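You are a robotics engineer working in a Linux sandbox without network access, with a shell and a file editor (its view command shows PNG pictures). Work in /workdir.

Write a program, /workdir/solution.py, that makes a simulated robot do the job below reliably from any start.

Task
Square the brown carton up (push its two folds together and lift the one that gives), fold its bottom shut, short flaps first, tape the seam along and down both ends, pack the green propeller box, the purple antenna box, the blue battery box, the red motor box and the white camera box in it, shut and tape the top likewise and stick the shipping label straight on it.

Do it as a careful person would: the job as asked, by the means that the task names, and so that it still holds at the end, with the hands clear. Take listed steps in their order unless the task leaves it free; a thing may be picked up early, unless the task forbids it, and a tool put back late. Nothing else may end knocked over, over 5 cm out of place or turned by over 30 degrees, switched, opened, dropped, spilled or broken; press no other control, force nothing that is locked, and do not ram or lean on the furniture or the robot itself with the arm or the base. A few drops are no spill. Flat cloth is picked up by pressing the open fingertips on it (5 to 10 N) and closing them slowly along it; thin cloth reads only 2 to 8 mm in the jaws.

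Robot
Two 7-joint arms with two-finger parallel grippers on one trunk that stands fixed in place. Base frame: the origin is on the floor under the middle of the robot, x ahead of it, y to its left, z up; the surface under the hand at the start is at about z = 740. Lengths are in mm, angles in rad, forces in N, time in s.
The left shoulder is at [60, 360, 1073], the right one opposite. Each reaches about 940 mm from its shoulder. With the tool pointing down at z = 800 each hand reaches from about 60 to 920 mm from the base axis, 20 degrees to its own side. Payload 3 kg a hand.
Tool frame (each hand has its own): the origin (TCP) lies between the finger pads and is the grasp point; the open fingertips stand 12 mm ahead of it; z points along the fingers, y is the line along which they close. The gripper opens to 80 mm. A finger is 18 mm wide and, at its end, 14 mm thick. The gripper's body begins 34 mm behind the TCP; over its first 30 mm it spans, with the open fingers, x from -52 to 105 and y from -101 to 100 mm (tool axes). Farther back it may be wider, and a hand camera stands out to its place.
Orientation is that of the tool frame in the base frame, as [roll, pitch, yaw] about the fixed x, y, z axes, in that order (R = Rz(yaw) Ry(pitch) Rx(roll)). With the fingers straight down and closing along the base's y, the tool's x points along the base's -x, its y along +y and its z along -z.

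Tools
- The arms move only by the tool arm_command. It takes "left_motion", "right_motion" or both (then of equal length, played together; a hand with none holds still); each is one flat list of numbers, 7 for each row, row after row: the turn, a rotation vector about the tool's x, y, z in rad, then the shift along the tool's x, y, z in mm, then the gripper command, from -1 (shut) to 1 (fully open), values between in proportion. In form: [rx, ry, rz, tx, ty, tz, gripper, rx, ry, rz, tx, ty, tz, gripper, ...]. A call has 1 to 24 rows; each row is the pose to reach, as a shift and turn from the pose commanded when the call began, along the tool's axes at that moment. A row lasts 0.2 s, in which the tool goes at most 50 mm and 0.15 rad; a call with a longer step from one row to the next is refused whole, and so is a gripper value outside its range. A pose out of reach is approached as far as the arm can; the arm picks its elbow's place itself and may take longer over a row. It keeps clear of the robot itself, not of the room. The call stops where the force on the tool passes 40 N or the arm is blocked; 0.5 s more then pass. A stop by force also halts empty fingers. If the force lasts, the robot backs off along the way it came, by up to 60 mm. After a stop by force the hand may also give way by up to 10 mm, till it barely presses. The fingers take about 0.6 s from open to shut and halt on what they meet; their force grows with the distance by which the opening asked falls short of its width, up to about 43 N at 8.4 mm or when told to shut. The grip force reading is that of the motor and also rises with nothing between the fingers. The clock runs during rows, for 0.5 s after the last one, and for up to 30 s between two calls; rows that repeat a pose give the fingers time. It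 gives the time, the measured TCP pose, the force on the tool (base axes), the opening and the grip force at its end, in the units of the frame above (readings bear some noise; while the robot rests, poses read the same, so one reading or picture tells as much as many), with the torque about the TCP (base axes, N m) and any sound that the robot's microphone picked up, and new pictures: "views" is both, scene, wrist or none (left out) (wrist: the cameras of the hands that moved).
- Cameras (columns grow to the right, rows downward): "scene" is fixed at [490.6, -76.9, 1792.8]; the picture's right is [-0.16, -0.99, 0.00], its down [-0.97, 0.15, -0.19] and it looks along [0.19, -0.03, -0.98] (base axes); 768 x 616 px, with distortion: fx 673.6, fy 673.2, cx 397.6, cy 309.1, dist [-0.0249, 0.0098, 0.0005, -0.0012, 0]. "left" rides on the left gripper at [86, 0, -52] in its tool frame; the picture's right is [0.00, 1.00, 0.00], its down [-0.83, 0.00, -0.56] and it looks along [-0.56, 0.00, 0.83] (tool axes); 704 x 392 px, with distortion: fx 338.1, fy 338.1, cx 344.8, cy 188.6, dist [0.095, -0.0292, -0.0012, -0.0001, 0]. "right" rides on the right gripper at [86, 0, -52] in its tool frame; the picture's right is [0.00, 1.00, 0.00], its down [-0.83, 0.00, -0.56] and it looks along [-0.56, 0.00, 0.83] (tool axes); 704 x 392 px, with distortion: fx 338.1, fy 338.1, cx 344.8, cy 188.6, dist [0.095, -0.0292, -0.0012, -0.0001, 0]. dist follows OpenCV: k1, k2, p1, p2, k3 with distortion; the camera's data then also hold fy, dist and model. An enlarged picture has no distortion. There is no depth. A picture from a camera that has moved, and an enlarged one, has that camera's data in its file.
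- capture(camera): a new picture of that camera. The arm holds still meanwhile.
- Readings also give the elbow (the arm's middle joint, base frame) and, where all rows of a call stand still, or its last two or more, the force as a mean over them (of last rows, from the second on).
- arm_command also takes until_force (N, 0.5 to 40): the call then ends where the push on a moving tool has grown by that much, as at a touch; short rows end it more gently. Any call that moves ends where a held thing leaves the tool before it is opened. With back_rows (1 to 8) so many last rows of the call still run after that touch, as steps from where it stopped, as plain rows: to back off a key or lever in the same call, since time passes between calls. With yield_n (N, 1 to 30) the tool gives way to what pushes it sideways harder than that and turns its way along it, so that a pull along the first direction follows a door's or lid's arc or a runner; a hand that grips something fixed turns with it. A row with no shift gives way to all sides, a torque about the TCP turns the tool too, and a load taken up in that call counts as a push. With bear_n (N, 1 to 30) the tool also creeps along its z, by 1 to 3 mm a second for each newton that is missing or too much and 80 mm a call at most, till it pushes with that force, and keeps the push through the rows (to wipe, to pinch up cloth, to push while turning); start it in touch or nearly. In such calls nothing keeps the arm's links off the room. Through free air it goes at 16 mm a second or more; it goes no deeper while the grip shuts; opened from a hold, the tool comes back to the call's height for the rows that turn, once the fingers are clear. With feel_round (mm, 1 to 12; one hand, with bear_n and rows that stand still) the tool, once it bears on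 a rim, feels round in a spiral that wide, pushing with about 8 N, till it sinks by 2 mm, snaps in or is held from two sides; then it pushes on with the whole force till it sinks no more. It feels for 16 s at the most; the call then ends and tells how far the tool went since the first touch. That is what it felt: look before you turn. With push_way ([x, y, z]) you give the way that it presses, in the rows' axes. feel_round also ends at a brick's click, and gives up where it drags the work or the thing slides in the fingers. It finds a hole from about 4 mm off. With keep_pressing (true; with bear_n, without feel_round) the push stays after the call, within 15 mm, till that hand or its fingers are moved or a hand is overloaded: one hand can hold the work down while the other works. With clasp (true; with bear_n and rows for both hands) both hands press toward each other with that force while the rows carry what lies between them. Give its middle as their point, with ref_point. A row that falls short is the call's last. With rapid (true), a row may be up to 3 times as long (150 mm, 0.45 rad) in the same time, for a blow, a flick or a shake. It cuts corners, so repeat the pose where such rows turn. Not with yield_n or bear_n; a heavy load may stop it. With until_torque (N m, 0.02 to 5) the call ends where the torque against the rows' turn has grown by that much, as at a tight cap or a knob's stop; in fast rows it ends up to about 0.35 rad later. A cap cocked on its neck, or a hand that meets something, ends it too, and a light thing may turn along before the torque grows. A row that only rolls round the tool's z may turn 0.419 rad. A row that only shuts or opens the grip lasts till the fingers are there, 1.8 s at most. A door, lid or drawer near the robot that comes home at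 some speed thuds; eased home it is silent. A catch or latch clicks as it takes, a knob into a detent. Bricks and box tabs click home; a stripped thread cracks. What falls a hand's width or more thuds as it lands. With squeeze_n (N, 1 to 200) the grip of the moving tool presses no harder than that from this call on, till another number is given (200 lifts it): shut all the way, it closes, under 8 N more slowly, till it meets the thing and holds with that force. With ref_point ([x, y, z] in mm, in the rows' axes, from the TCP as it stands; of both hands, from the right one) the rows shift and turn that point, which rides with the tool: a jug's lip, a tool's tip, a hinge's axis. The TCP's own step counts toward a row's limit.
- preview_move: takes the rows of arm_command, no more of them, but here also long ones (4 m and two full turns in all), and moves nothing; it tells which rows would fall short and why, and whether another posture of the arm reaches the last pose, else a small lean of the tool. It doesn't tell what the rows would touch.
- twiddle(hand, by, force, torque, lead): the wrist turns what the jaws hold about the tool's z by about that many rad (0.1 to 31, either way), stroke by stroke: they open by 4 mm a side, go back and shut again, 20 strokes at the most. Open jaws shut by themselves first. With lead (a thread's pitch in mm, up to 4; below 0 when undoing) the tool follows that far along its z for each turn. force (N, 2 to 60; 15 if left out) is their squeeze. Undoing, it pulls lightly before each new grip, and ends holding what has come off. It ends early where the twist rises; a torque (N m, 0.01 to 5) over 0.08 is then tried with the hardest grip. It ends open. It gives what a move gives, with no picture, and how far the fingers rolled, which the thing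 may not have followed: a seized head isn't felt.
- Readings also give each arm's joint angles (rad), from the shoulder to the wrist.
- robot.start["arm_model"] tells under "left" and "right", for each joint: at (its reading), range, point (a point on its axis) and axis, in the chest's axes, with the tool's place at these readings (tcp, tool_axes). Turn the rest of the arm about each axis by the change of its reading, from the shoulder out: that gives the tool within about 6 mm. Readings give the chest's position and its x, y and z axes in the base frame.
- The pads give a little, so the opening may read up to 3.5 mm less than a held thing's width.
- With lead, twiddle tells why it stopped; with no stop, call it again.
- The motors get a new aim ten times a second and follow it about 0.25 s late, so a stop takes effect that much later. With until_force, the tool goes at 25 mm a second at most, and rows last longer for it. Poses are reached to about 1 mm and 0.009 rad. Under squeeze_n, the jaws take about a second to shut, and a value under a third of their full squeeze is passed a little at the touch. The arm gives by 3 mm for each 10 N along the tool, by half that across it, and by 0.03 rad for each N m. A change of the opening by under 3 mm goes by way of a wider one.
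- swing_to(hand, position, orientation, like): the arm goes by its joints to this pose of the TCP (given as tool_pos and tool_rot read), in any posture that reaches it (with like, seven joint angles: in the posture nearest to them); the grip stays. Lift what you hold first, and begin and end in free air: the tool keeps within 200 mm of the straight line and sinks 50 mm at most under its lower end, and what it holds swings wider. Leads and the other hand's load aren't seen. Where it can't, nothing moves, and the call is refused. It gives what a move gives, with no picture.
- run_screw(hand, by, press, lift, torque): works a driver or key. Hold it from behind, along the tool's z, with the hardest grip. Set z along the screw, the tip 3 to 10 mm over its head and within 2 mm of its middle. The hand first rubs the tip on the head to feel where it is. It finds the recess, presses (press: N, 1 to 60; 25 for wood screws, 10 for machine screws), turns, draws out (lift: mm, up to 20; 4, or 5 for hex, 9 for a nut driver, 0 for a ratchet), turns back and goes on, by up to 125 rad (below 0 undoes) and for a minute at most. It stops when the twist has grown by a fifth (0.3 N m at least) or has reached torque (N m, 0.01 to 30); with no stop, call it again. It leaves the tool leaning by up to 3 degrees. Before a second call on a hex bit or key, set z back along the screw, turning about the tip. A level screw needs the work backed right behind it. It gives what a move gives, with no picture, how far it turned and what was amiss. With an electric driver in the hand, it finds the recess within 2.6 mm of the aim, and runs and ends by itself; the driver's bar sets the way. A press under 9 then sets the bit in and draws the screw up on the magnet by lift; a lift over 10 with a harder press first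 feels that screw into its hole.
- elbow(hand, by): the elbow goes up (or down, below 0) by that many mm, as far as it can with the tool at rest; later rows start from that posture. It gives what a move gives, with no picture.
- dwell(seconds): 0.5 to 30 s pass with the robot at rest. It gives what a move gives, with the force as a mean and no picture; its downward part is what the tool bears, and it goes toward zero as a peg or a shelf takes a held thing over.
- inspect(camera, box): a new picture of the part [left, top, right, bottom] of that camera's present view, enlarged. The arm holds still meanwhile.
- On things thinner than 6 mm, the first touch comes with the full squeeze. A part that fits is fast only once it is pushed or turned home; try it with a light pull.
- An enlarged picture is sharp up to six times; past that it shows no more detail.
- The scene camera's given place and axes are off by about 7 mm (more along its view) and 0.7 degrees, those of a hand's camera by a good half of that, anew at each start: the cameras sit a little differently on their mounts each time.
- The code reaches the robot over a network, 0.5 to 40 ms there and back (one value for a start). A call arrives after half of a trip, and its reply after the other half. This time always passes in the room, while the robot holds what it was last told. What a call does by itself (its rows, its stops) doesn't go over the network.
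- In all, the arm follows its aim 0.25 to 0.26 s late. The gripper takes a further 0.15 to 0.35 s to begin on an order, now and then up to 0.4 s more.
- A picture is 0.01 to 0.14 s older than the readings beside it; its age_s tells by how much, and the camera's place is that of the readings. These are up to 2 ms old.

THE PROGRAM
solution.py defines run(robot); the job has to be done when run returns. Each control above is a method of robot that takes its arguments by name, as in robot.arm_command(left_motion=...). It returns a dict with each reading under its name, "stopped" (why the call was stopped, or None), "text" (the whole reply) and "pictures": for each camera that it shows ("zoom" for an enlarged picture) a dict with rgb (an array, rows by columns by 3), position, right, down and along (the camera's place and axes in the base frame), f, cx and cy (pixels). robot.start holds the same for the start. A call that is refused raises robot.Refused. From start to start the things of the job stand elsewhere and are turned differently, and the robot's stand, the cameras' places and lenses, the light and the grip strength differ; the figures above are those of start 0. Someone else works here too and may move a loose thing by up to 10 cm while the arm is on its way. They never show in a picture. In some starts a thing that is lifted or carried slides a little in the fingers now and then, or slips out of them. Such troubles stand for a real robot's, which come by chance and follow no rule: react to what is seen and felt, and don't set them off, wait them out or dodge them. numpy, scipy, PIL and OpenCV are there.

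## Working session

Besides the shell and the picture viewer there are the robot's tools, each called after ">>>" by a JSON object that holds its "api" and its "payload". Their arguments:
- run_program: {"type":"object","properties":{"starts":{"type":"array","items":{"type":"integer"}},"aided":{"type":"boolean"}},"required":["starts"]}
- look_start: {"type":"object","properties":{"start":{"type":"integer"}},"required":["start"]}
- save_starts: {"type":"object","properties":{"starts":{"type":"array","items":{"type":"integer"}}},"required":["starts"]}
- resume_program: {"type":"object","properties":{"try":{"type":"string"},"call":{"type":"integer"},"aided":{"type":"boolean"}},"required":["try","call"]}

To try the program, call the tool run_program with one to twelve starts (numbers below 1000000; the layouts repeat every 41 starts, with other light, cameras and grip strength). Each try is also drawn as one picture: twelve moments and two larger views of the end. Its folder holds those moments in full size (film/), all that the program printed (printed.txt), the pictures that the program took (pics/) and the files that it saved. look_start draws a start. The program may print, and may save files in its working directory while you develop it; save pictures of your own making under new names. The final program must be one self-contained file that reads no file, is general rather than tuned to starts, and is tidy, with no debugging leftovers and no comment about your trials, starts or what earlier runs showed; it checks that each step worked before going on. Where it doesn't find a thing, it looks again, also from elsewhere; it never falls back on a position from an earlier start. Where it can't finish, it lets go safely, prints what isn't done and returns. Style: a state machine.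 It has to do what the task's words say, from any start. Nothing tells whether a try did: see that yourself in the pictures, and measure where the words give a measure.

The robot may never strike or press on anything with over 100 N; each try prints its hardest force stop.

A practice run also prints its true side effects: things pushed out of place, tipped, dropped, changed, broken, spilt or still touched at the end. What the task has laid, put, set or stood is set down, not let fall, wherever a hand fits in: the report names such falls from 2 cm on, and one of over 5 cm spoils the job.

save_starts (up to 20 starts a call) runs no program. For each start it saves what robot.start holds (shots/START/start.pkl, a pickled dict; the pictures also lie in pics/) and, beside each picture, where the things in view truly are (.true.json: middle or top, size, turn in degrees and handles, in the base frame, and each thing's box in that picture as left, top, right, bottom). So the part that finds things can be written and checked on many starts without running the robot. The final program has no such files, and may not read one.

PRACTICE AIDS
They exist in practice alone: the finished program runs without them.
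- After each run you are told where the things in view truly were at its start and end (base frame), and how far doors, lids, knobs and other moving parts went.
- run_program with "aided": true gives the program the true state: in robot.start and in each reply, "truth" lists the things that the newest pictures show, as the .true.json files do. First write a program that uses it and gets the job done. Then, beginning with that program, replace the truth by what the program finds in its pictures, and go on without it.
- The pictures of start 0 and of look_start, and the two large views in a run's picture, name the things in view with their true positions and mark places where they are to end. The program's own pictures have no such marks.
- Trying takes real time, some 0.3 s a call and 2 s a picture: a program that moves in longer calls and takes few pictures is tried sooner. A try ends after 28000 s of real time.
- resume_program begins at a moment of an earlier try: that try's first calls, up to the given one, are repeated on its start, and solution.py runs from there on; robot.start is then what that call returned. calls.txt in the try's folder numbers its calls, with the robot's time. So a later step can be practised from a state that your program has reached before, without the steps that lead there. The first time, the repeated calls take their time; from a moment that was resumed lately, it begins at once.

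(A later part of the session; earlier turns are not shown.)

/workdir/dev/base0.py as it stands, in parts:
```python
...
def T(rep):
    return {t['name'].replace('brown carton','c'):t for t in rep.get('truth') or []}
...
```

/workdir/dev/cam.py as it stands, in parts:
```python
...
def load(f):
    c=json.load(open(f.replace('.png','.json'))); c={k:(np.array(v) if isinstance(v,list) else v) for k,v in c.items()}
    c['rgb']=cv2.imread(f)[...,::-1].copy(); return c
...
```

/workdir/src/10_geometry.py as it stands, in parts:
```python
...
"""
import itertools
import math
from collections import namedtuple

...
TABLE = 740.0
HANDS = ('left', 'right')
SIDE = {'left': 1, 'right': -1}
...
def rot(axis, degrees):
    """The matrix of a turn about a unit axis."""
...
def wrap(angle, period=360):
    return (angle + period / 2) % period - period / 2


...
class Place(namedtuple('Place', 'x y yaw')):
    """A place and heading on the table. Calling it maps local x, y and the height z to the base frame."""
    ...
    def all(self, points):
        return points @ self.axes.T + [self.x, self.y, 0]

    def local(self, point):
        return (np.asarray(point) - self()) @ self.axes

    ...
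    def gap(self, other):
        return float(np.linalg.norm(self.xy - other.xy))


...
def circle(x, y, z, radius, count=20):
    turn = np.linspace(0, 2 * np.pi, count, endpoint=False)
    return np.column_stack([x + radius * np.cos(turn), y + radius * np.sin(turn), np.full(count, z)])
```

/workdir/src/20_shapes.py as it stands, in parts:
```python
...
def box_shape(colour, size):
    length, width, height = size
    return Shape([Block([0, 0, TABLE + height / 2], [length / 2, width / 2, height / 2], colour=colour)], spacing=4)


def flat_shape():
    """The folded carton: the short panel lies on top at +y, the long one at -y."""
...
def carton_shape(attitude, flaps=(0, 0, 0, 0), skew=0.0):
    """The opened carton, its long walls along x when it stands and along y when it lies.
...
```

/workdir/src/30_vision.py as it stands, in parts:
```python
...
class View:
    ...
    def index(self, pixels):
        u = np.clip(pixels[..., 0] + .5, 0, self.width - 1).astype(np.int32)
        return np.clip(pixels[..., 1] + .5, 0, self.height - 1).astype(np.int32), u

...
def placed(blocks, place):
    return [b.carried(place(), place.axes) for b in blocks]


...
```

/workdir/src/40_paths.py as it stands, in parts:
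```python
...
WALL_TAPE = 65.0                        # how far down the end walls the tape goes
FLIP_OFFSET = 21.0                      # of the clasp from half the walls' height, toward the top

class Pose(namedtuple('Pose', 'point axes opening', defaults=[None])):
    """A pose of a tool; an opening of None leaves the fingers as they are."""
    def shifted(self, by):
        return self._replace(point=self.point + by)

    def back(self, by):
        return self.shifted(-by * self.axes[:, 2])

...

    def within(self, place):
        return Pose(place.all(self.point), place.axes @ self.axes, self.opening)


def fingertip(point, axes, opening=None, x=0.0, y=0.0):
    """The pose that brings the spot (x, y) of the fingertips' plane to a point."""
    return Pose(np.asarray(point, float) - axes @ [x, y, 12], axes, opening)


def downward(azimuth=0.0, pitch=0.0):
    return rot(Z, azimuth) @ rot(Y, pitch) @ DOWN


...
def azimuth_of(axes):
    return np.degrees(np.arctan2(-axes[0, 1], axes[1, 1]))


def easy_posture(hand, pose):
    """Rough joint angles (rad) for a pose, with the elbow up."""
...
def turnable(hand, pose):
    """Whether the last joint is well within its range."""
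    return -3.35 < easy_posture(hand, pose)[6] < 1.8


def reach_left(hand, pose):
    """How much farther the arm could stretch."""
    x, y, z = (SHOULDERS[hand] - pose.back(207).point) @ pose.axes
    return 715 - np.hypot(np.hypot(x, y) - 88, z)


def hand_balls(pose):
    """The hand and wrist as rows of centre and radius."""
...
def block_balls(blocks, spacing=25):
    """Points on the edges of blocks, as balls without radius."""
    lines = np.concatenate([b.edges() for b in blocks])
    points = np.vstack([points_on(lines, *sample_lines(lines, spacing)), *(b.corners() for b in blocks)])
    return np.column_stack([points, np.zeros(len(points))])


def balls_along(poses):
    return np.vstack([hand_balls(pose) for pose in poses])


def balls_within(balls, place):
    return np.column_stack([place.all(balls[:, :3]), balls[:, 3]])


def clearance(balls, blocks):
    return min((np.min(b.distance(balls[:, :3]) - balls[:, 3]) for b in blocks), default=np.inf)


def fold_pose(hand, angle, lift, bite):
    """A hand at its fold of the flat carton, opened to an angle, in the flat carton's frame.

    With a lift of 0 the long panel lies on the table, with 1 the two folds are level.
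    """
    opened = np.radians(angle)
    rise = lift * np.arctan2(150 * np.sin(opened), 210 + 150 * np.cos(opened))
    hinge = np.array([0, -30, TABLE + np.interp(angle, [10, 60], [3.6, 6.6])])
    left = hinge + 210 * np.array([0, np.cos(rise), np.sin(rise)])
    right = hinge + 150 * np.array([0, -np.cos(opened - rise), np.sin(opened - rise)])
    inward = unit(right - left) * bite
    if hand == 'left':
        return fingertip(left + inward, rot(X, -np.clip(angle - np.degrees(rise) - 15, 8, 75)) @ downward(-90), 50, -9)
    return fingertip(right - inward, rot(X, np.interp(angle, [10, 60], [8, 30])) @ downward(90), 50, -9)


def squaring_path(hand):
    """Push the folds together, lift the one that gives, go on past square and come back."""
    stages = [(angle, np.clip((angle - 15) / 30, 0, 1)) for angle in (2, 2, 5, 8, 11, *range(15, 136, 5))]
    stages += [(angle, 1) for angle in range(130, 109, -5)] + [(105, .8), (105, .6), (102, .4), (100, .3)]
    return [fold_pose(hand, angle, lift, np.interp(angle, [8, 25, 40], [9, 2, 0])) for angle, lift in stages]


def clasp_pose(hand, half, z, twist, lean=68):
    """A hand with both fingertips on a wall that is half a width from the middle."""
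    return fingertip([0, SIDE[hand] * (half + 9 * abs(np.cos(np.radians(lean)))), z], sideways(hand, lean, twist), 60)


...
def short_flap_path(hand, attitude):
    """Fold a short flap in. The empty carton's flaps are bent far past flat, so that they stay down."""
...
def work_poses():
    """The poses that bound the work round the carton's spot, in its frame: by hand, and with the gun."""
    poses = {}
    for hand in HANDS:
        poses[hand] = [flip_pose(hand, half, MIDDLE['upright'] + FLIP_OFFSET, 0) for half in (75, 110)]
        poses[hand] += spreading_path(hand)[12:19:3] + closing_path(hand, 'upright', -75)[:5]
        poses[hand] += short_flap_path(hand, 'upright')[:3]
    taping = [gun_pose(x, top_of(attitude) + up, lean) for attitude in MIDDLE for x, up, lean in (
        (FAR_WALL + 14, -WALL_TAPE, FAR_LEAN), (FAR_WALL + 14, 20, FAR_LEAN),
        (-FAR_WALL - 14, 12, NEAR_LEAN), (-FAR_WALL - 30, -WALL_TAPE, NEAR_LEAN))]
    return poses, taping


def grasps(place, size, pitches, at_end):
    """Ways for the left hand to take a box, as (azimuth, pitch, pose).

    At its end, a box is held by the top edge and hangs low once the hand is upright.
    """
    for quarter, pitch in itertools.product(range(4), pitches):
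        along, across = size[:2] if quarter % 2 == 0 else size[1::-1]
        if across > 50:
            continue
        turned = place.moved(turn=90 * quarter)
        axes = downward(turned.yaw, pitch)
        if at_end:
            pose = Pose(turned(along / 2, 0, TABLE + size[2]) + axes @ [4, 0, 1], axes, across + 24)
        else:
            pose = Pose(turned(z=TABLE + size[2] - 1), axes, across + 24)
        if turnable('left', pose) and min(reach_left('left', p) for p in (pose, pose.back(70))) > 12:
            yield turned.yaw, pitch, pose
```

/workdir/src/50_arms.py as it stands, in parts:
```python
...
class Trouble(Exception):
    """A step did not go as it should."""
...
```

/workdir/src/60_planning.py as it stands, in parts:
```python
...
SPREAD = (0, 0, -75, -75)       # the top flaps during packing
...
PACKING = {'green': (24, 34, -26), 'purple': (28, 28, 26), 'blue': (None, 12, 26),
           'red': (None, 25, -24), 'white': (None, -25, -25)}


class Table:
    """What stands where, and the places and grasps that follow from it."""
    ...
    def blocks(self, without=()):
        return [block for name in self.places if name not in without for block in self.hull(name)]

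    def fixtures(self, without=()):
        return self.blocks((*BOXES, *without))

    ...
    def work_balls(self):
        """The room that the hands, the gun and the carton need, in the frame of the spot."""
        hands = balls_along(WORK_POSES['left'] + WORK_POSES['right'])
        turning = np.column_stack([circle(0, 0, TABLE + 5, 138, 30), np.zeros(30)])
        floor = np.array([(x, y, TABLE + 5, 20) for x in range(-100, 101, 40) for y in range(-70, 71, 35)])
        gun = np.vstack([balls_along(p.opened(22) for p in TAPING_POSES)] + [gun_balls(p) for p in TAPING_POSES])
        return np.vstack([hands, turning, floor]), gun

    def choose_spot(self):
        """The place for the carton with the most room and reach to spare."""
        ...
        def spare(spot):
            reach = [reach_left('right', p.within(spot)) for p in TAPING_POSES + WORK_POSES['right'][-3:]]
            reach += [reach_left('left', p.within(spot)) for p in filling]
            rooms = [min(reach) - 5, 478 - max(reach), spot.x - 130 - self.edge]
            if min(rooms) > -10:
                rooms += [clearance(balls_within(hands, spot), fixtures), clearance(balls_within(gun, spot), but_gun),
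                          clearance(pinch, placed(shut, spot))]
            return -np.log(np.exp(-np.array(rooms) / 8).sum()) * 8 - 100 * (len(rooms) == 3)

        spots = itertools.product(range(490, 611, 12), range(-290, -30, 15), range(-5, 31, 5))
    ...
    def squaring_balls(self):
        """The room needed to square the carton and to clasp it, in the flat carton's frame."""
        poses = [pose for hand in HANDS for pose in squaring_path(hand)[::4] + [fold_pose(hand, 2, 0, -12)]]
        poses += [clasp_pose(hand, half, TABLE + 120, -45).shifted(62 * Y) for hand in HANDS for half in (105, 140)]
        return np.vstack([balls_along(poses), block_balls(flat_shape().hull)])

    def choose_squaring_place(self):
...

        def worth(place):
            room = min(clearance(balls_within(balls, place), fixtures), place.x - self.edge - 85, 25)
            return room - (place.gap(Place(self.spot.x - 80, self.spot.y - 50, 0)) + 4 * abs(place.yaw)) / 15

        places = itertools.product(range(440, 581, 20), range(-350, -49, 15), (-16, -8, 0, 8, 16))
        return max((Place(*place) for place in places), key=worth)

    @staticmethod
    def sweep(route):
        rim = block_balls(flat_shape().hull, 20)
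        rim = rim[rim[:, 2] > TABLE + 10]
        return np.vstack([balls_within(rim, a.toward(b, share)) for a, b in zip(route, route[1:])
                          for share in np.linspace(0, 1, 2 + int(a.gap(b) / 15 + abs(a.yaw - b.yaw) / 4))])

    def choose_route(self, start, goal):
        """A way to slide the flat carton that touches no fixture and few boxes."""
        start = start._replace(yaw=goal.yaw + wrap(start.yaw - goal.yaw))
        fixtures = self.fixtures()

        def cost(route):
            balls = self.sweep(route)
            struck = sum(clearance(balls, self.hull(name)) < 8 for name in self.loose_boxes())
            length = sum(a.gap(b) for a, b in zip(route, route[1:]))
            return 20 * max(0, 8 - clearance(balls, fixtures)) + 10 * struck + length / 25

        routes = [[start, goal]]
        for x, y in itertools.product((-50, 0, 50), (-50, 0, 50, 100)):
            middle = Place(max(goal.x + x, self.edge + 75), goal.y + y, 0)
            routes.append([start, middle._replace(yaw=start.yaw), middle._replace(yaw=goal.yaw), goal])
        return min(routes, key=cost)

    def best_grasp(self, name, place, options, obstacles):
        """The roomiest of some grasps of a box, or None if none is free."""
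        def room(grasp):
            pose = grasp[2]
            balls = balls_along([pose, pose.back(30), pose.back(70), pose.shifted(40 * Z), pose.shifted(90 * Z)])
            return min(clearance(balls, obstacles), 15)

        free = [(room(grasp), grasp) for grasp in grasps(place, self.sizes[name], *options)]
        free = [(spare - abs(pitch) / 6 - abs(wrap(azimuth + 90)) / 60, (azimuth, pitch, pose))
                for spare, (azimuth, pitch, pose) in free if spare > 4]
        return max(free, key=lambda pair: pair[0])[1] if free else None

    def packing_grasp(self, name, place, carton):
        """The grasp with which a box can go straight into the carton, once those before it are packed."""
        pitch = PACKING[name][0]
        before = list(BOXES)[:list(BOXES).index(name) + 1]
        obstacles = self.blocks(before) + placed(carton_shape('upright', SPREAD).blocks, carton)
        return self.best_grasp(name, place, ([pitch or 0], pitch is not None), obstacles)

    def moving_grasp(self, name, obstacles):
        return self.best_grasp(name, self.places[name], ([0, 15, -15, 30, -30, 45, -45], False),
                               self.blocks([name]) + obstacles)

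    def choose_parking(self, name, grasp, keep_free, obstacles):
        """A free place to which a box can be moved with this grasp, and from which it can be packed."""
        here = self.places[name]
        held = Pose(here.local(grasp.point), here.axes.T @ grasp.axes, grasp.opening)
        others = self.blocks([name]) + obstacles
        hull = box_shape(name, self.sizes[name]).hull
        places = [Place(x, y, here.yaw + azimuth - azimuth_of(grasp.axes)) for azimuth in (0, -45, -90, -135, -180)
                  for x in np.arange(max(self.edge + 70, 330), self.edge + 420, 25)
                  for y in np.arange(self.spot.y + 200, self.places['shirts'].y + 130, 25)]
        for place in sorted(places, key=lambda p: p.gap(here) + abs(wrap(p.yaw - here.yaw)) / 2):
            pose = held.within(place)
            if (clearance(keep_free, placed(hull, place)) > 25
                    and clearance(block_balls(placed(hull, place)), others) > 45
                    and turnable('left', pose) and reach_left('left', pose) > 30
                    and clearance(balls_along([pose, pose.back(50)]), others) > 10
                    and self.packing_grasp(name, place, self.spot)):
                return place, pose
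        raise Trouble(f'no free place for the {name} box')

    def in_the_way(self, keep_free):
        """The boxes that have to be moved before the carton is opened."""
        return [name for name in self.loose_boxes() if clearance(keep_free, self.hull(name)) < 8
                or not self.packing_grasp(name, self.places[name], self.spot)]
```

```bash
cd /workdir; for r in 014 015 016; do echo "## $r"; n=$(grep -n 'def run' runs/${r}_start21/solution.py | tail -1 | cut -d: -f1); sed -n "$((n-0)),\$p" runs/${r}_start21/solution.py | cut -c1-240 | head -40; cut -c1-150 runs/${r}_start21/printed.txt | head -30; done; cat dev/data.py
```

```text
## 014
def run(robot):
    A=Arms(robot); RR=rot(Z,90)@DOWN
    c=np.array([461,-183,740.]); hl,hr,D=4,8.5,11
    lf=c+[0,105,0]; rf=c+[0,-255,0]
    RL=rot(X,-8)@RR; RQ=rot(X,8)@RR
    A.both([tip(lf+[0,6,hl+5],RL,9)],[tip(rf+[0,-6,hr+5],RQ,-9)])
    A.both([tip(lf+[0,3,hl],RL,9)],[tip(rf+[0,-3,hr],RQ,-9)])
    A.both([tip(lf+[0,2,hl],RL,9)],[tip(rf+[0,-2,hr],RQ,-9)])
    p=A.cmd['right'][0]; q=A.cmd['left'][0]
    A.both([(q+[0,-D,0],None)],[(p+[0,D,0],None)],keep=True,step=3); Fs(A,'push')
    for a in (5,10,15,20,30,45,60,70,80):
        r=150; dd=2+(D-2)*np.interp(a,[10,30],[1,.1]); t=np.clip(a-10,8,48); RL=rot(X,-t)@RR
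        e=lf+[0,2-dd,1+18*np.sin(np.radians(t))]
        hr_=np.interp(a,[10,45],[0,-12])
        A.both([tip(e,RL,9)],[tip(c+[0,-105-2+dd-r*np.cos(np.radians(a))-3.6*np.sin(np.radians(a)),3.6+r*np.sin(np.radians(a))+hr_],rot(X,np.interp(a,[10,30],[8,0]))@RR,-9)],step=8,turn=.06,keep=True); Fs(A,'arc %d'%a)
        if a in(10,30,60,80): snap(robot)
    A.go('right',(A.cmd['right'][0]+[0,-60,0],None),step=10); snap(robot)
    robot.dwell(seconds=5); snap(robot)
push t=15.0 L [461.7 -68.1 754.6] F[ 1.1 21.5  4.7] T[ 0.13  0.   -0.15] o80.0 R [ 464.3 -447.   762.4] F[ -0.3 -21.    1.1] T[-0.25  0.14  0.32] o80.
arc 5 t=15.9 L [461.8 -68.2 754.5] F[-0.6 21.8  8. ] T[ 0.12  0.   -0.21] o80.0 R [ 462.8 -446.6  770.8] F[  0.3 -20.5   1.5] T[-0.19  0.15  0.21] o80
arc 10 t=16.9 L [461.9 -68.4 754.5] F[ 0.8 21.1  6.7] T[ 0.08  0.05 -0.29] o80.0 R [ 463.  -444.9  783.6] F[  0.7 -18.4   1.3] T[-0.17  0.15  0.18] o8
SNAP   [c [460.0, -183.0, 742.0] y-90 t0] lw=11.2 bw=168.8 ltf=0 lbf=0 btf=0 ftf=0.1 fbf=0.1 bbf=0.4
arc 15 t=17.9 L [461.7 -68.2 754.5] F[ 0.7 14.2  5. ] T[ 0.08 -0.05 -0.09] o80.0 R [ 463.5 -442.   796.2] F[  0.3 -13.6   1.1] T[-0.1   0.09  0.05] o8
arc 20 t=18.8 L [461.4 -67.5 754. ] F[ 1.3 10.1  2.4] T[ 0.05  0.01 -0.1 ] o80.0 R [ 463.5 -438.2  806.2] F[-0.8 -9.7  1.8] T[-0.11  0.1   0.06] o80.1
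arc 30 t=19.9 L [461.3 -64.4 754.6] F[0.2 4.  1.1] T[ 0.06 -0.09  0.02] o80.0 R [ 462.9 -427.9  826.2] F[-0.6 -5.5  1.7] T[-0.04  0.14  0.05] o80.1 
SNAP   [c [460.0, -182.0, 743.0] y-90 t1] lw=28.8 bw=151.2 ltf=0 lbf=0 btf=0 bbf=0.4 ftf=0.1 fbf=0.2
arc 45 t=21.5 L [460.5 -60.8 755.7] F[ 1.2  8.5 -1.3] T[ 0.03 -0.07 -0.08] o80.0 R [ 464.2 -407.7  852.5] F[-0.3 -7.9  3.6] T[-0.05  0.19  0.14] o80.1
arc 60 t=23.1 L [460.8 -58.8 755.1] F[-0.4  8.6  2.9] T[ 0.22  0.18 -0.07] o80.0 R [ 463.8 -376.7  879.2] F[-0.1 -8.1 10.3] T[ 0.02  0.2  -0.01] o80.1
SNAP   [c [460.0, -178.0, 747.0] y-90 t3] lw=58.4 bw=121.6 ltf=0 lbf=0 rtf=-0 btf=0 bbf=0.4 ftf=0.1 fbf=0.2
arc 70 t=24.5 L [460.7 -58.8 754.9] F[ 0.4 10.   2.4] T[ 0.19  0.25 -0.03] o80.0 R [ 464.1 -353.1  892.4] F[-3.7 -9.1 16.8] T[0.06 0.25 0.05] o80.1 
arc 80 t=25.8 L [460.6 -59.  754.8] F[0.  9.3 2.2] T[0.06 0.11 0.05] o80.0 R [ 464.7 -327.4  900.6] F[-5.4 -6.8 21.1] T[0.14 0.28 0.1 ] o80.1 
SNAP   [c [460.0, -179.0, 747.0] y-90 t3] lw=79.5 bw=100.5 ltf=0 lbf=0 rtf=-0 rbf=-0 btf=0 bbf=0.4 ftf=0.2
SNAP   [c [458.0, -183.0, 749.0] y-90 t1] lw=55.8 bw=124.2 ltf=0 lbf=0 rtf=-0 btf=0 bbf=0.4 ftf=0.2 fbf=0.2
SNAP   [c [458.0, -183.0, 749.0] y-90 t1] lw=55.8 bw=124.2 ltf=0 lbf=0 rtf=-0 btf=0 bbf=0.4 ftf=0.2 fbf=0.2
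## 015
def run(robot):
    A=Arms(robot); RR=rot(Z,90)@DOWN
    p=A.cmd['right'][0]
    A.go('right',(p+[0,-30,10],None),(p+[0,-100,10],None),step=10); snap(robot)
    q=A.cmd['left'][0]
    A.go('left',(q+[0,15,5],None),(q+[0,15,60],None),step=10); snap(robot)
    robot.dwell(seconds=10); snap(robot)
SNAP   [c [460.0, -190.0, 742.0] y-89 t0] lw=24.6 ltf=0 lbf=0 bw=155.4 ftf=0.3 fbf=0.1 btf=0 bbf=0.4
SNAP   [c [460.0, -190.0, 742.0] y-89 t0] lw=24.6 bw=155.4 ltf=0 lbf=0 btf=0 bbf=0.4 ftf=0.3 fbf=0.1
SNAP   [c [460.0, -190.0, 742.0] y-89 t0] lw=24.6 bw=155.4 ltf=0 lbf=0 btf=0 bbf=0.4 ftf=0.3 fbf=0.1
## 016
def run(robot):
    A=Arms(robot)
    c=np.array([461,-183,740.]); hl,hr,D=4,8.5,11
    lf=c+[0,105,0]; rf=c+[0,-255,0]
    RL=rot(X,-8)@RR; RQ=rot(X,8)@RR
    A.both([tip(lf+[0,6,hl+5],RL,9)+(50,)],[tip(rf+[0,-6,hr+5],RQ,-9)+(50,)])
    A.both([tip(lf+[0,3,hl],RL,9)],[tip(rf+[0,-3,hr],RQ,-9)])
    A.both([tip(lf+[0,2,hl],RL,9)],[tip(rf+[0,-2,hr],RQ,-9)])
    def to(seq):
        P=[folds(c,th,lv,np.interp(th,[8,25,40],[9,2,0])) for th,lv in seq]
        A.both([p[0] for p in P],[p[1] for p in P],keep=True,step=12,turn=.08); Fs(A,str(seq[-1])); snap(robot)
    to([(2,0),(2,0),(5,0),(8,0),(11,0),(15,0)])
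    to([(t,min(1,(t-15)/30)) for t in range(20,61,5)])
    to([(t,1) for t in range(65,91,5)])
    to([(t,1) for t in range(95,121,5)])
    to([(t,1) for t in range(125,136,5)])
    to([(t,1) for t in range(130,109,-5)])
    to([(105,.8),(105,.6),(100,.4),(100,.3)])
    to([(95,.2),(90,.2),(85,.1)])
    p=A.cmd['right'][0];q=A.cmd['left'][0]
    A.both([(q+[0,25,10],None),(q+[0,45,100],None)],[(p+[0,-50,20],None),(p+[0,-100,50],None)],step=10); snap(robot)
(15, 0) t=15.4 L [461.8 -67.1 753.8] F[ 1.2 13.9  0.3] T[ 0.14 -0.02  0.42] o50.6 R [ 462.5 -441.5  797.5] F[ -1.4 -12.5   2.8] T[-0.12  0.03  0.39] o
SNAP   [c [459.0, -183.0, 742.0] y-88 t0] lw=16.8 ltf=0 bw=163.2 lbf=0 ftf=0.1 bbf=0.4 btf=0 fbf=0.1
(60, 1) t=18.5 L [461.1 -83.2 842. ] F[ 0.6  2.4 -0.2] T[0.   0.05 0.1 ] o50.2 R [ 463.7 -423.8  841.9] F[-0.5 -2.9 -0.6] T[-0.01  0.    0.09] o49.9 
SNAP   [c [459.0, -192.0, 789.0] y-87 t24] lw=60.8 ltf=0 bw=119.2 lbf=0 bbf=0.4 ftf=0.1 btf=0 fbf=0.1
(90, 1) t=20.3 L [ 460.8 -102.6  872.5] F[ 0.8  1.7 -0.2] T[0.01 0.01 0.08] o50.2 R [ 463.2 -390.5  877.1] F[-0.2 -0.8 -0.4] T[0.02 0.   0.07] o49.9 
SNAP   [c [459.0, -204.0, 807.0] y-87 t35] lw=90.6 ltf=0 bw=89.4 lbf=0 bbf=0.4 ftf=0.1 btf=0 fbf=0.1
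(120, 1) t=22.1 L [ 460.8 -122.   889.4] F[ 0.   1.  -0.7] T[-0.01  0.04  0.07] o50.2 R [ 462.6 -338.3  900.1] F[-0.8 -0.6 -0.7] T[-0.01 -0.03  0.  ] 
SNAP   [c [459.0, -214.0, 818.0] y-87 t44] lw=122 ltf=0 bw=58 rbf=-0 lbf=0 bbf=0.4 ftf=0.1 btf=0 fbf=0.1
(135, 1) t=23.5 L [ 462.2 -123.3  890.3] F[ 2.5  6.7 -0.4] T[0.01 0.01 0.26] o50.4 R [ 462.8 -305.6  904.6] F[-3.7 -7.8  0.4] T[-0.05  0.    0.28] o50
SNAP   [c [459.0, -213.0, 820.0] y-87 t45] lw=135 bw=45 ltf=0 rbf=-0 lbf=0 ftf=0.1 bbf=0.4 btf=0 fbf=0.1
(110, 1) t=25.3 L [ 460.1 -116.4  885.2] F[ 0.4  1.5 -0.6] T[0.   0.01 0.05] o50.1 R [ 463.4 -356.7  894.2] F[-0.2 -1.3 -0.8] T[-0.05 -0.03  0.06] o50
SNAP   [c [459.0, -213.0, 813.0] y-86 t42] lw=113.1 ltf=0 bw=66.9 rbf=-0 lbf=0 bbf=0.4 ftf=0.1 btf=0 fbf=0.1
(100, 0.3) t=28.1 L [457.6 -68.1 783.3] F[-0.3  0.9 -1.1] T[0.02 0.01 0.03] o50.1 R [ 462.7 -307.4  904.4] F[-0.2 -1.8 -0.3] T[-0.03 -0.01  0.03] o50.
SNAP   [c [459.0, -189.0, 765.0] y-86 t12] lw=101.8 rw=101.8 ltf=0 rbf=-0 bw=78.2 rtf=-0 lbf=0 ftf=0.1 bbf=0.4
(85, 0.1) t=30.0 L [460.2 -70.  767.5] F[-3.7 -7.2 33.8] T[1.89 0.16 0.12] o50.1 R [ 461.9 -322.3  902.1] F[-0.2  0.3  0.5] T[-0.01  0.03 -0.01] o50.1
SNAP   [c [458.0, -192.0, 755.0] y-87 t7] lw=93 rw=93 ltf=0 rbf=-0 bw=87 rtf=-0 lbf=0 ftf=0.1 bbf=0.4
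STOP stopped in row 3 (left hand): the force on the tool passed its limit at 42 
SNAP   [c [458.0, -190.0, 742.0] y-87 t0] lw=75.3 rw=75.3 ltf=0 bw=104.7 lbf=0 rbf=-0 rtf=-0 bbf=0.4 btf=0
import pickle,json,glob,numpy as np
def surveys():
    for s in range(12):
        d=pickle.load(open(f'/workdir/runs/045_start{s}/survey.pkl','rb')); t={}
        for k,(c,tt) in d.items():
            for x in tt or []: t[x['name']]=x
        t.update(truth(s))
        yield s,{k:v[0] for k,v in d.items()},t
def truth(s):
    t={}
    for f in glob.glob(f'/workdir/shots/{s}/pics/*.true.json'):
        for x in json.load(open(f))['things']: t[x['name']]=x
    return t
def shots():
    for s in range(41):
        yield s,pickle.load(open(f'/workdir/shots/{s}/start.pkl','rb'))['pictures'],truth(s)
```

```bash
cd /workdir; export OMP_NUM_THREADS=1; grep -n -A12 'def folds' runs/016_start21/solution.py; grep -n 'RL=' runs/016_start21/solution.py; cat dev/k9.py; cat > dev/p4.py <<'E'
exec(open('/workdir/dev/lib.py').read())
for h in HANDS:
    print(h,[int((hand_balls(p)[:,2]-hand_balls(p)[:,3]).min()-740) for p in squaring_path(h)])
    print([int(np.degrees(easy_posture(h,p.within(Place(460,-250,0)))[6])) for p in squaring_path(h)])
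E
python dev/p4.py; tail -3 runs/016_start21/printed.txt | cut -c1-200; head -30 runs/017_start21/printed.txt | cut -c1-200;  n=$(grep -n 'def run' runs/017_start21/solution.py | tail -1 | cut -d: -f1); sed -n "$n,\$p" runs/017_start21/solution.py
```

```text
80:def folds(c,th,level,pre):
81-    a=np.radians(th); full=np.arctan2(150*np.sin(a),210+150*np.cos(a)); ph=full*level
82-    H=c+[0,-105,3.6+np.interp(th,[10,60],[0,3])]
83-    L=H+210*np.array([0,np.cos(ph),np.sin(ph)]); R=H+150*np.array([0,-np.cos(a-ph),np.sin(a-ph)])
84-    u=unit(R-L); el=th-np.degrees(ph)
85-    tl=np.clip(el-15,8,75); tr=np.interp(th,[10,60],[8,30])
86-    return tip(L+u*pre,rot(X,-tl)@RR,9),tip(R-u*pre,rot(X,tr)@RR,-9)
87-def run(robot):
88-    A=Arms(robot)
89-    c=np.array([461,-183,740.]); hl,hr,D=4,8.5,11
90-    lf=c+[0,105,0]; rf=c+[0,-255,0]
91-    RL=rot(X,-8)@RR; RQ=rot(X,8)@RR
92-    A.both([tip(lf+[0,6,hl+5],RL,9)+(50,)],[tip(rf+[0,-6,hr+5],RQ,-9)+(50,)])
91:    RL=rot(X,-8)@RR; RQ=rot(X,8)@RR
exec(open('/workdir/dev/kin.py').read().replace("exec(open('/workdir/dev/base0.py').read())","from scipy.spatial.transform import Rotation as Rot\ndef unit(v): return np.array(v)/np.linalg.norm(v)"))
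exec(open('/workdir/dev/lib.py').read())
def dense(ps,step=60,turn=.3):
    out=[ps[0]]
    for a,b in zip(ps,ps[1:]):
        rv=Rot.from_matrix(a.axes.T@b.axes).as_rotvec(); n=int(max(1,np.ceil(np.linalg.norm(b.point-a.point)/step),np.ceil(np.linalg.norm(rv)/turn)))
        out+=[Pose(a.point+(b.point-a.point)*i/n,a.axes@Rot.from_rotvec(rv*i/n).as_matrix()) for i in range(1,n+1)]
    return out
def hover(h,p,c): return Pose(np.array([p.point[0],c.y+SIDE[h]*max(260,SIDE[h]*(p.point[1]-c.y)),HIGH]),p.axes)
def phases(c,flat):
    W=lambda ps,pl=c:[p.within(pl) for p in ps]; o={}
    for h in HANDS:
        o['square',h]=W(squaring_path(h)[::4],flat)
        ly=flat.moved(0,60)._replace(yaw=0); en=Place(c.x+41,c.y,0)
        o['stand',h]=[clasp_pose(h,160,1000,-45).within(ly),clasp_pose(h,105,860,-45).within(ly),clasp_pose(h,105,930,-45).within(ly),clasp_pose(h,105,930,45).within(en),clasp_pose(h,105,866,45).within(en),clasp_pose(h,180,1010,45).within(en)]
        o['shorts',h]=W([short_flap_pose(h,'inverted',*q) for q in((-60,120),(-40,45),(29,0),(7,-32,2))],c._replace(yaw=-90))
        o['longs',h]=W([long_flap_pose(h,'inverted',*q) for q in((0,130,70),(0,45,15),(90,45),(0,130,70))])
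        o['flip',h]=W([flip_pose(h,*q) for q in((150,1000,-180),(75,845,-180),(75,925,-180),(75,925,-120),(75,925,-60),(75,925,0),(75,813,0),(130,1000,0))])+W([long_flap_pose(h,'upright',*q,x=0,inside=True) for q in((0,150,20),(0,68,20),(-90,54),(-150,54),(-40,150))])
        o['tshorts',h]=W([short_flap_pose(h,'upright',*q) for q in((-50,140),(-35,50),(29,-9),(0,110))])
        o['tlongs',h]=W([long_flap_pose(h,'upright',*q) for q in((-60,170),(-100,105),(-108,60),(0,62),(90,45),(0,130,70))])
    t=top_of('upright')
    for nm,t in(('tapeT',t),('tapeB',t+74)):
        o[nm,'right']=W([gun_pose(*q) for q in((150,t+100,15),(135,t-66,15),(121,t+12,15),(0,t+12,2),(-102,t+12,-50),(-135,t+12,-50),(-121,t-66,-50),(-160,t-66,-50),(-160,t+100,-20))])
    o['hold','left']=W([straddle_pose('upright',0,30,110),straddle_pose('upright',90),straddle_pose('upright',90,0,30),straddle_pose('upright',90,0,60).shifted(np.array([-20,120,0])),steady_pose('upright',50,60),steady_pose('upright',0)])
    o['label','left']=W([label_laying_pose(0,150),label_laying_pose(-32,15),label_laying_pose(-70,20)])
    return o
if __name__=='__main__':
  for c,flat in((Place(545,-200,8),Place(450,-250,0)),(Place(560,-100,8),Place(520,-150,0)),(Place(530,-260,8),Place(450,-330,0))):
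    print('==',c)
    for (n,h),ps in phases(c,flat).items():
        ps=dense([hover(h,ps[0],c)]+ps); sys.stdout=open(os.devnull,'w'); r=KK[h].plan([(p.point,p.axes) for p in ps],tries=14); sys.stdout=sys.__stdout__
        print(n,h[0],*['m%.2f e%d %s'%(x[0],x[1],np.round(x[3][0],1).tolist()) for x in r[:2]])
left [2, 2, 2, 2, 2, 3, 8, 16, 26, 38, 53, 70, 77, 83, 90, 95, 101, 102, 101, 100, 98, 95, 93, 89, 85, 81, 76, 70, 63, 56, 63, 70, 76, 81, 85, 49, 7, -31, -49]
[-51, -51, -51, -51, -51, -51, -51, -51, -52, -53, -54, -53, -56, -60, -64, -68, -72, -77, -82, -87, -93, -98, -104, -109, -115, -120, -125, -129, -134, -138, -134, -129, -125, -120, -115, -125, -137, -143, -145]
right [7, 7, 15, 22, 30, 40, 49, 56, 62, 65, 67, 68, 75, 81, 83, 90, 96, 102, 108, 113, 118, 123, 128, 132, 136, 139, 142, 144, 146, 146, 146, 144, 142, 139, 136, 139, 144, 146, 146]
[-113, -113, -112, -112, -113, -115, -117, -120, -122, -124, -126, -128, -129, -131, -132, -131, -130, -129, -129, -128, -127, -126, -125, -124, -123, -122, -121, -120, -119, -118, -119, -120, -121, -122, -123, -122, -120, -119, -118]
SNAP   [c [458.0, -192.0, 755.0] y-87 t7] lw=93 rw=93 ltf=0 rbf=-0 bw=87 rtf=-0 lbf=0 ftf=0.1 bbf=0.4
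STOP stopped in row 3 (left hand): the force on the tool passed its limit at 42 
SNAP   [c [458.0, -190.0, 742.0] y-87 t0] lw=75.3 rw=75.3 ltf=0 bw=104.7 lbf=0 rbf=-0 rtf=-0 bbf=0.4 btf=0
130 [ 1.1  0.1 -0.8] [-1.  -1.4 -0.8]
SNAP   [c [458.0, -216.0, 819.0] y-87 t46] lw=133.1 ltf=0 bw=46.9 rbf=-0 lbf=0 bbf=0.4 ftf=0.1 btf=0 fbf=0.1
130 later [ 0.6  1.  -0.7] [-0.6 -0.7 -0.7]
SNAP   [c [459.0, -217.0, 819.0] y-86 t46] lw=133.3 ltf=0 bw=46.7 rbf=-0 lbf=0 bbf=0.4 ftf=0.1 btf=0 fbf=0.1
110 [ 0.9  1.4 -1. ] [ 0.  -0.7 -0.3]
SNAP   [c [459.0, -212.0, 813.0] y-86 t42] lw=113.5 ltf=0 bw=66.5 lbf=0 bbf=0.4 ftf=0.1 btf=0 fbf=0.1
110 [ 0.7  0.7 -0.3] [-0.2 -1.5 -0.3]
SNAP   [c [460.0, -212.0, 812.0] y-87 t42] lw=113.3 ltf=0 bw=66.7 lbf=0 bbf=0.4 ftf=0.1 btf=0 fbf=0.1
105 [ 0.3  0.3 -1.5] [-0.1 -0.1  0.5]
SNAP   [c [460.0, -188.0, 766.0] y-87 t12] lw=107.1 rw=107.1 ltf=0 rbf=-0 bw=72.9 lbf=0 rtf=-0 bbf=0.4 ftf=0.1
SNAP   [c [460.0, -188.0, 764.0] y-87 t12] lw=79.9 ltf=0 lbf=0 ftf=0.1 fbf=0.9 bw=100.1 bbf=0.4 rbf=-0 btf=0
SNAP   [c [459.0, -182.0, 742.0] y-87 t0] lw=78.9 ltf=0 lbf=0 rw=78.9 rbf=-0 bw=101.1 rtf=-0 btf=0 bbf=0.4
SNAP   [c [459.0, -182.0, 742.0] y-87 t0] lw=78.9 ltf=0 lbf=0 rw=78.9 rbf=-0 bw=101.1 rtf=-0 btf=0 bbf=0.4
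def run(robot):
    A=Arms(robot)
    c=np.array([461,-183,740.])
    def to(seq,**kw):
        P=[folds(c,th,lv,np.interp(th,[8,25,40],[9,2,0])) for th,lv in seq]
        A.both([p[0] for p in P],[p[1] for p in P],step=12,turn=.08,**kw)
    def F(tag):
        r=robot.dwell(seconds=3); print(tag,np.array(r['left_contact_force']),np.array(r['right_contact_force'])); snap(robot)
    to([(t,1) for t in range(125,131,5)]); F('130')
    robot.dwell(seconds=25); F('130 later')
    to([(t,1) for t in range(125,109,-5)],keep=True); F('110')
    for k in range(3):
        to([(t,1) for t in list(range(115,135,5))+[133]+list(range(130,109,-5))],keep=True)
    F('110')
    to([(105,.8),(105,.6),(105,.4),(105,.3)],keep=True); F('105')
    p=A.cmd['right'][0];q=A.cmd['left'][0]
    A.go('right',(p+[0,-30,0],None),(p+[0,-50,20],None),(p+[0,-100,50],None),step=5); snap(robot)
    A.go('left',(q+[0,25,10],None),(q+[0,45,100],None),step=5); snap(robot)
    robot.dwell(seconds=25);snap(robot)
```

```bash
cd /workdir; python - <<'E'
import re
p='src/40_paths.py'; s=open(p).read()
s=s.replace("""        return fingertip(left + inward, rot(X, -np.clip(angle - np.degrees(rise) - 15, 8, 75)) @ downward(-90), 50, -9)
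""","""        lean = np.clip(angle - np.degrees(rise) - 15, 8, np.interp(lift, [.3, 1], [35, 75]))
        return fingertip(left + inward, rot(X, -lean) @ downward(-90), 50, -9)
""")
s=s.replace("[(105, .8), (105, .6), (102, .4), (100, .3)]","[(105, .8), (105, .6), (102, .4), (100, .3), (96, .2)]")
s=s.replace("""    def within(self, place):
        return Pose(place.all(self.point), place.axes @ self.axes, self.opening)
""","""    def within(self, place):
        return Pose(place.all(self.point), place.axes @ self.axes, self.opening)

    def carried(self, old, new):
        \"\"\"The same pose relative to a thing that went from one place to another.\"\"\"
        return Pose(old.local(self.point), old.axes.T @ self.axes, self.opening).within(new)
""")
s=s.replace("""        poses[hand] += short_flap_path(hand, 'upright')[:3]
""","""        poses[hand] += short_flap_path(hand, 'upright')[:3]
        poses[hand] += [clasp_pose(hand, half, MIDDLE['inverted'], 45).shifted(STAND_OFFSET * X) for half in (105, 140)]
""")
s=s.replace("""FLIP_OFFSET = 21.0 ""","""STAND_OFFSET = 42.0                     # of the clasp from the lying carton's middle, upward
FLIP_OFFSET = 21.0 """)
i=s.index('def grasps(')
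s=s[:i]+'''def within_reach(hand, *poses):
    return all(turnable(hand, pose) and reach_left(hand, pose) > 12 for pose in poses)


def grasps(hand, place, size, pitches, at_end):
    """Ways to take a box, each with a measure of its awkwardness.

    At its end, a box is held by the top edge and hangs low once the hand is upright.
    """
    for quarter, pitch, roll in itertools.product(range(4), pitches, (0, -8, 8)):
        along, across = size[:2] if quarter % 2 == 0 else size[1::-1]
        if across > 50:
            continue
        turned = place.moved(turn=90 * quarter)
        axes = turned.axes @ rot(X, roll) @ downward(0, pitch)
        if at_end:
            pose = Pose(turned(along / 2, 0, TABLE + size[2]) + axes @ [4, 0, 1], axes, across + 24)
        else:
            pose = Pose(turned(z=TABLE + size[2] - 1), axes, across + 24)
        if within_reach(hand, pose, pose.back(70)):
            yield pose, abs(pitch) / 6 + abs(roll) + abs(wrap(turned.yaw + 90 * SIDE[hand])) / 60


def presses(hand, point):
    """Ways to set the shut fingers on a point, each with a measure of its awkwardness."""
    for azimuth, pitch in itertools.product(range(-180, 180, 30), (0, -25, 25, -45, 45)):
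        pose = fingertip(point, downward(azimuth, pitch), 4, -9 * np.sign(pitch))
        if within_reach(hand, pose, pose.back(70)):
            yield pose, abs(pitch) / 6 + abs(wrap(azimuth + 90 * SIDE[hand])) / 60
'''
open(p,'w').write(s)

p='src/60_planning.py'; s=open(p).read()
i=s.index('    def best_grasp(')
s=s[:i]+'''    @staticmethod
    def roomiest(options, obstacles):
        """The best of some ways to take hold of a thing, or None if none is free."""
        best, most = None, -np.inf
        for pose, awkward in sorted(options, key=lambda option: option[1]):
            if 15 - awkward > most:
                balls = balls_along([pose, pose.back(30), pose.back(70), pose.shifted(40 * Z), pose.shifted(90 * Z)])
                room = min(clearance(balls, obstacles), 15)
                if room > 4 and room - awkward > most:
                    best, most = pose, room - awkward
        return best

    def packing_grasp(self, name, place, carton):
        """The grasp with which a box can go straight into the carton, once those before it are packed."""
        pitch = PACKING[name][0]
        before = list(BOXES)[:list(BOXES).index(name) + 1]
        obstacles = self.blocks(before) + placed(carton_shape('upright', SPREAD).blocks, carton)
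        return self.roomiest(grasps('left', place, self.sizes[name], [pitch or 0], pitch is not None), obstacles)

    def lifting_grasp(self, hand, name, place, obstacles):
        return self.roomiest(grasps(hand, place, self.sizes[name], (0, 15, -15, 30, -30, 45, -45), False), obstacles)

    def rim(self, name, place):
        return block_balls(placed(box_shape(name, self.sizes[name]).hull, place), 12)

    def lifts(self, hand, name, obstacles, good):
        """Moves that lift a box to a good, free place."""
        here = self.places[name]
        grasp = self.lifting_grasp(hand, name, here, obstacles)
        if grasp is None:
            return
        places = [Place(x, y, here.yaw + azimuth - azimuth_of(grasp.axes)) for azimuth in (45, 0, -45, -90, -135, -180)
                  for x in np.arange(max(self.edge + 70, 330), self.edge + 420, 25)
                  for y in np.arange(self.spot.y + 125, self.places['shirts'].y + 130, 25)]
        for place in sorted(places, key=lambda p: p.gap(here) + abs(wrap(p.yaw - here.yaw)) / 2):
            pose = grasp.carried(here, place)
            if (within_reach(hand, pose, pose.back(70)) and clearance(self.rim(name, place), obstacles) > 45
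                    and clearance(balls_along([pose, pose.back(50)]), obstacles) > 10 and good(place)):
                yield Move(name, hand, True, grasp, place)

    def drags(self, hand, name, obstacles, good):
        """Moves that draw a box along the table to a good place, by a fingertip on its top."""
        here = self.places[name]
        least = min(clearance(self.rim(name, here), obstacles) - 1, 8)
        for length, way in itertools.product((35, 60, 100, 150, 200), circle(0, 0, 0, 1, 16)):
            track = [Place(*(here() + way * d)[:2], here.yaw) for d in np.linspace(0, length, length // 12)]
            if (track[-1].x > self.edge + 60 and clearance(self.rim(name, track[-1]), obstacles) > 12
                    and clearance(np.vstack([self.rim(name, p) for p in track]), obstacles) > least and good(track[-1])):
                options = [(pose, awkward) for pose, awkward in presses(hand, here(z=TABLE + self.sizes[name][2]) - 3 * way)
                           if within_reach(hand, pose.shifted(way * length))
                           and clearance(balls_along(pose.carried(here, p) for p in track[::-2]), obstacles) > 4]
                pose = self.roomiest(options, obstacles)
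                if pose:
                    yield Move(name, hand, False, pose, track[-1])

    def rearrangement(self, names, good, carton):
        """A move that brings one of some boxes to a good place, or else to where the left hand can lift it."""
        obstacles = {name: self.blocks([name]) + carton for name in names}

        def liftable(name, place):
            return self.lifting_grasp('left', name, place, obstacles[name])

        stuck = [name for name in names if not liftable(name, self.places[name])]
        for goal, chosen in ((good, names), (liftable, stuck)):
            for means, hand, name in itertools.product((self.lifts, self.drags), HANDS, chosen):
                for move in means(hand, name, obstacles[name], functools.partial(goal, name)):
                    return move
        raise Trouble('found no way to move the box that is ' + ' or '.join(names))
'''
s=s.replace("""           'red': (None, 25, -24), 'white': (None, -25, -25)}
""","""           'red': (None, 25, -24), 'white': (None, -25, -25)}
Move = namedtuple('Move', 'name hand lifted pose place')
""")
s=s.replace("""            return -np.log(np.exp(-np.array(rooms) / 8).sum()) * 8 - 100 * (len(rooms) == 3)
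""","""            return -np.log(np.exp(-np.array(rooms) / 8).sum()) * 8 - 100 * (len(rooms) == 3) - abs(spot.yaw - 10) / 5
""")
open(p,'w').write(s)
p='src/10_geometry.py'; s=open(p).read()
s=s.replace("import itertools\n","import functools\nimport itertools\n").replace("from collections import namedtuple","from collections import Counter, namedtuple")
open(p,'w').write(s)
E
cat > dev/p1.py <<'E'
exec(open('/workdir/dev/lib.py').read())
LAY=pickle.load(open('/workdir/dev/lay.pkl','rb'))
sel=[int(a) for a in sys.argv[1:]] or range(41)
for s in sel:
    L=LAY[s]; T=Table(); T.edge=L['edge']; t0=time.time()
    for k in (*T.shapes,*BOXES): T.places[k]=Place(*L[k])
    sp=T.choose_spot(); sq=T.choose_squaring_place(); fl=Place(*L['flat']); r=T.choose_route(fl,sq)
    hands,gun=T.work_balls(); kf=np.vstack([balls_within(np.vstack([hands,gun]),T.spot),balls_within(T.squaring_balls(),sq),T.sweep(r)])
    moved=[]; flat=placed(flat_shape().hull,fl)
    def free(n,p): return clearance(kf,placed(box_shape(n,BOXES[n]).hull,p))
    def do(m): T.places[m.name]=m.place; moved.append(m.name[0]+('L' if m.lifted else 'D')+('' if m.hand=='left' else 'r'))
    try:
        for it in range(12):
            todo=[n for n in BOXES if free(n,T.places[n])<8]
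            if not todo: break
            do(T.rearrangement(todo,lambda n,p: free(n,p)>25 and T.packing_grasp(n,p,T.spot),flat))
        moved.append('|')
        for n in BOXES:
            for it in range(4):
                if T.packing_grasp(n,T.places[n],T.spot): break
                do(T.rearrangement([n],lambda n,p: T.packing_grasp(n,p,T.spot),placed(carton_shape('upright',SPREAD).blocks,T.spot)))
            del T.places[n]
    except Trouble as e: moved.append('STUCK '+str(e))
    print(s,'d',L['dx'].__round__(),round(L['dy']),'spot %d %d %d'%T.spot,'sp %.0f'%sp,'sq %d %d %d'%sq,'cl %.0f'%clearance(balls_within(T.squaring_balls(),sq),T.fixtures()),'route',len(r),'%.0f'%clearance(T.sweep(r),T.fixtures()),*moved,'%.0fs'%(time.time()-t0),flush=True)
E
export OMP_NUM_THREADS=1; python dev/p4.py | head -1; (timeout 560 python dev/p1.py $(seq 0 20) > dev/o1.txt 2>&1 &  timeout 560 python dev/p1.py $(seq 21 40) > dev/o2.txt 2>&1; wait); cat dev/o1.txt dev/o2.txt
```

```text
left [2, 2, 2, 2, 2, 3, 8, 16, 26, 38, 53, 70, 77, 83, 90, 95, 101, 102, 101, 100, 98, 95, 93, 89, 85, 81, 76, 70, 63, 56, 63, 70, 76, 81, 85, 49, 34, 30, 28, 13]
0 d 98 1 spot 502 -110 30 sp 17 sq 460 -155 0 cl 117 route 2 77 rL | gD wL 4s
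1 d 100 -99 spot 502 -200 30 sp 18 sq 460 -245 0 cl 88 route 4 14 wL | gL pD bL 5s
2 d 0 -5 spot 490 -155 30 sp 15 sq 440 -200 0 cl 75 route 2 119 | pD bL 4s
3 d 0 -50 spot 490 -215 25 sp 1 sq 440 -155 0 cl 26 route 2 68 bL rL | 4s
4 d 0 95 spot 490 -155 30 sp 1 sq 440 -200 -8 cl 28 route 4 11 rL | 3s
5 d 138 43 spot 526 -140 25 sp 6 sq 500 -185 0 cl 49 route 2 32 | gL bL 4s
6 d 100 -99 spot 502 -200 30 sp 24 sq 460 -245 0 cl 123 route 2 136 rL | gLr STUCK found no way to move the box that is purple 7s
7 d 100 1 spot 514 -200 25 sp 24 sq 460 -245 0 cl 150 route 4 41 | bL 3s
8 d 0 0 spot 490 -230 20 sp 4 sq 440 -275 0 cl 101 route 4 120 rL | gL pD 5s
9 d 50 -50 spot 490 -155 30 sp 25 sq 440 -200 0 cl 105 route 4 10 gL | pD 4s
10 d 50 51 spot 502 -125 30 sp 17 sq 440 -170 0 cl 116 route 2 70 | 3s
11 d 50 -49 spot 490 -200 30 sp 12 sq 440 -245 0 cl 94 route 2 5 wL | pD 4s
12 d 100 -55 spot 502 -155 30 sp 23 sq 460 -200 0 cl 123 route 2 22 pL | gL 5s
13 d 150 45 spot 538 -185 20 sp 8 sq 500 -185 0 cl 36 route 2 -7 rL | pD 3s
14 d 50 0 spot 502 -140 30 sp 24 sq 440 -185 0 cl 115 route 4 122 pL rL wL | 6s
15 d 50 -49 spot 490 -230 20 sp 9 sq 440 -275 0 cl 79 route 4 -7 bL rL | 8s
16 d 0 2 spot 502 -110 30 sp 12 sq 440 -155 0 cl 74 route 2 36 bL | gD pD wD 6s
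17 d 50 51 spot 490 -215 25 sp 14 sq 440 -260 0 cl 75 route 2 85 gL | bD 4s
18 d 50 -49 spot 490 -125 30 sp 9 sq 440 -170 0 cl 83 route 4 -8 bL rL | gD pD 7s
19 d 50 -55 spot 490 -140 30 sp 7 sq 440 -185 0 cl 58 route 2 8 gL rL | pD pL bD 15s
20 d 150 -5 spot 550 -185 20 sp 10 sq 500 -230 0 cl 62 route 2 18 rL | STUCK found no way to move the box that is green 8s
21 d 0 0 spot 490 -200 25 sp 0 sq 440 -245 0 cl 29 route 4 3 bL rL wL | gL pD 5s
22 d 39 47 spot 502 -95 30 sp 11 sq 440 -140 0 cl 99 route 2 35 gL | pL bD rL 5s
23 d 50 0 spot 490 -110 30 sp 8 sq 440 -155 0 cl 98 route 2 5 bL wL | gL pD rL 7s
24 d 50 1 spot 490 -110 30 sp 5 sq 440 -155 0 cl 69 route 2 10 rL wL | gL 5s
25 d 50 95 spot 502 -65 30 sp -2 sq 440 -80 -8 cl 35 route 4 35 wL | gL pL 3s
26 d 0 1 spot 490 -245 20 sp 9 sq 440 -290 0 cl 69 route 2 62 | pD 3s
27 d 100 0 spot 502 -95 30 sp 10 sq 460 -140 0 cl 31 route 2 -0 bL rL | 3s
28 d 50 45 spot 502 -200 25 sp 15 sq 440 -245 0 cl 77 route 4 4 | gL wD 3s
29 d 119 61 spot 526 -200 20 sp 17 sq 480 -245 0 cl 112 route 2 90 | pL 3s
30 d 100 -50 spot 502 -215 25 sp 13 sq 460 -260 0 cl 88 route 2 16 | pD 3s
31 d 33 58 spot 502 -95 30 sp 9 sq 440 -140 0 cl 102 route 4 7 rL | gL bD 5s
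32 d 150 1 spot 550 -185 20 sp 10 sq 500 -230 0 cl 133 route 2 9 wLr | STUCK found no way to move the box that is purple 5s
33 d 0 0 spot 490 -230 20 sp 5 sq 440 -275 0 cl 83 route 2 37 rL | gD 4s
34 d 100 -50 spot 502 -185 30 sp 19 sq 460 -230 0 cl 132 route 2 54 bL | pL 6s
35 d 0 101 spot 490 -155 30 sp -0 sq 440 -140 -16 cl 26 route 4 42 | gL bL 4s
36 d 0 -100 spot 490 -245 20 sp 7 sq 440 -290 0 cl 75 route 2 52 | gD bD rD wL 5s
37 d 0 0 spot 490 -200 25 sp 2 sq 440 -230 -8 cl 37 route 4 1 rL wL | bL 4s
38 d 0 45 spot 490 -185 25 sp -7 sq 440 -230 0 cl 27 route 4 10 bL | pD 3s
39 d 50 -55 spot 490 -155 30 sp 6 sq 440 -200 0 cl 31 route 2 45 | bL rLr 3s
40 d 100 100 spot 502 -95 30 sp 0 sq 460 -95 0 cl 29 route 4 44 | wL 4s
```

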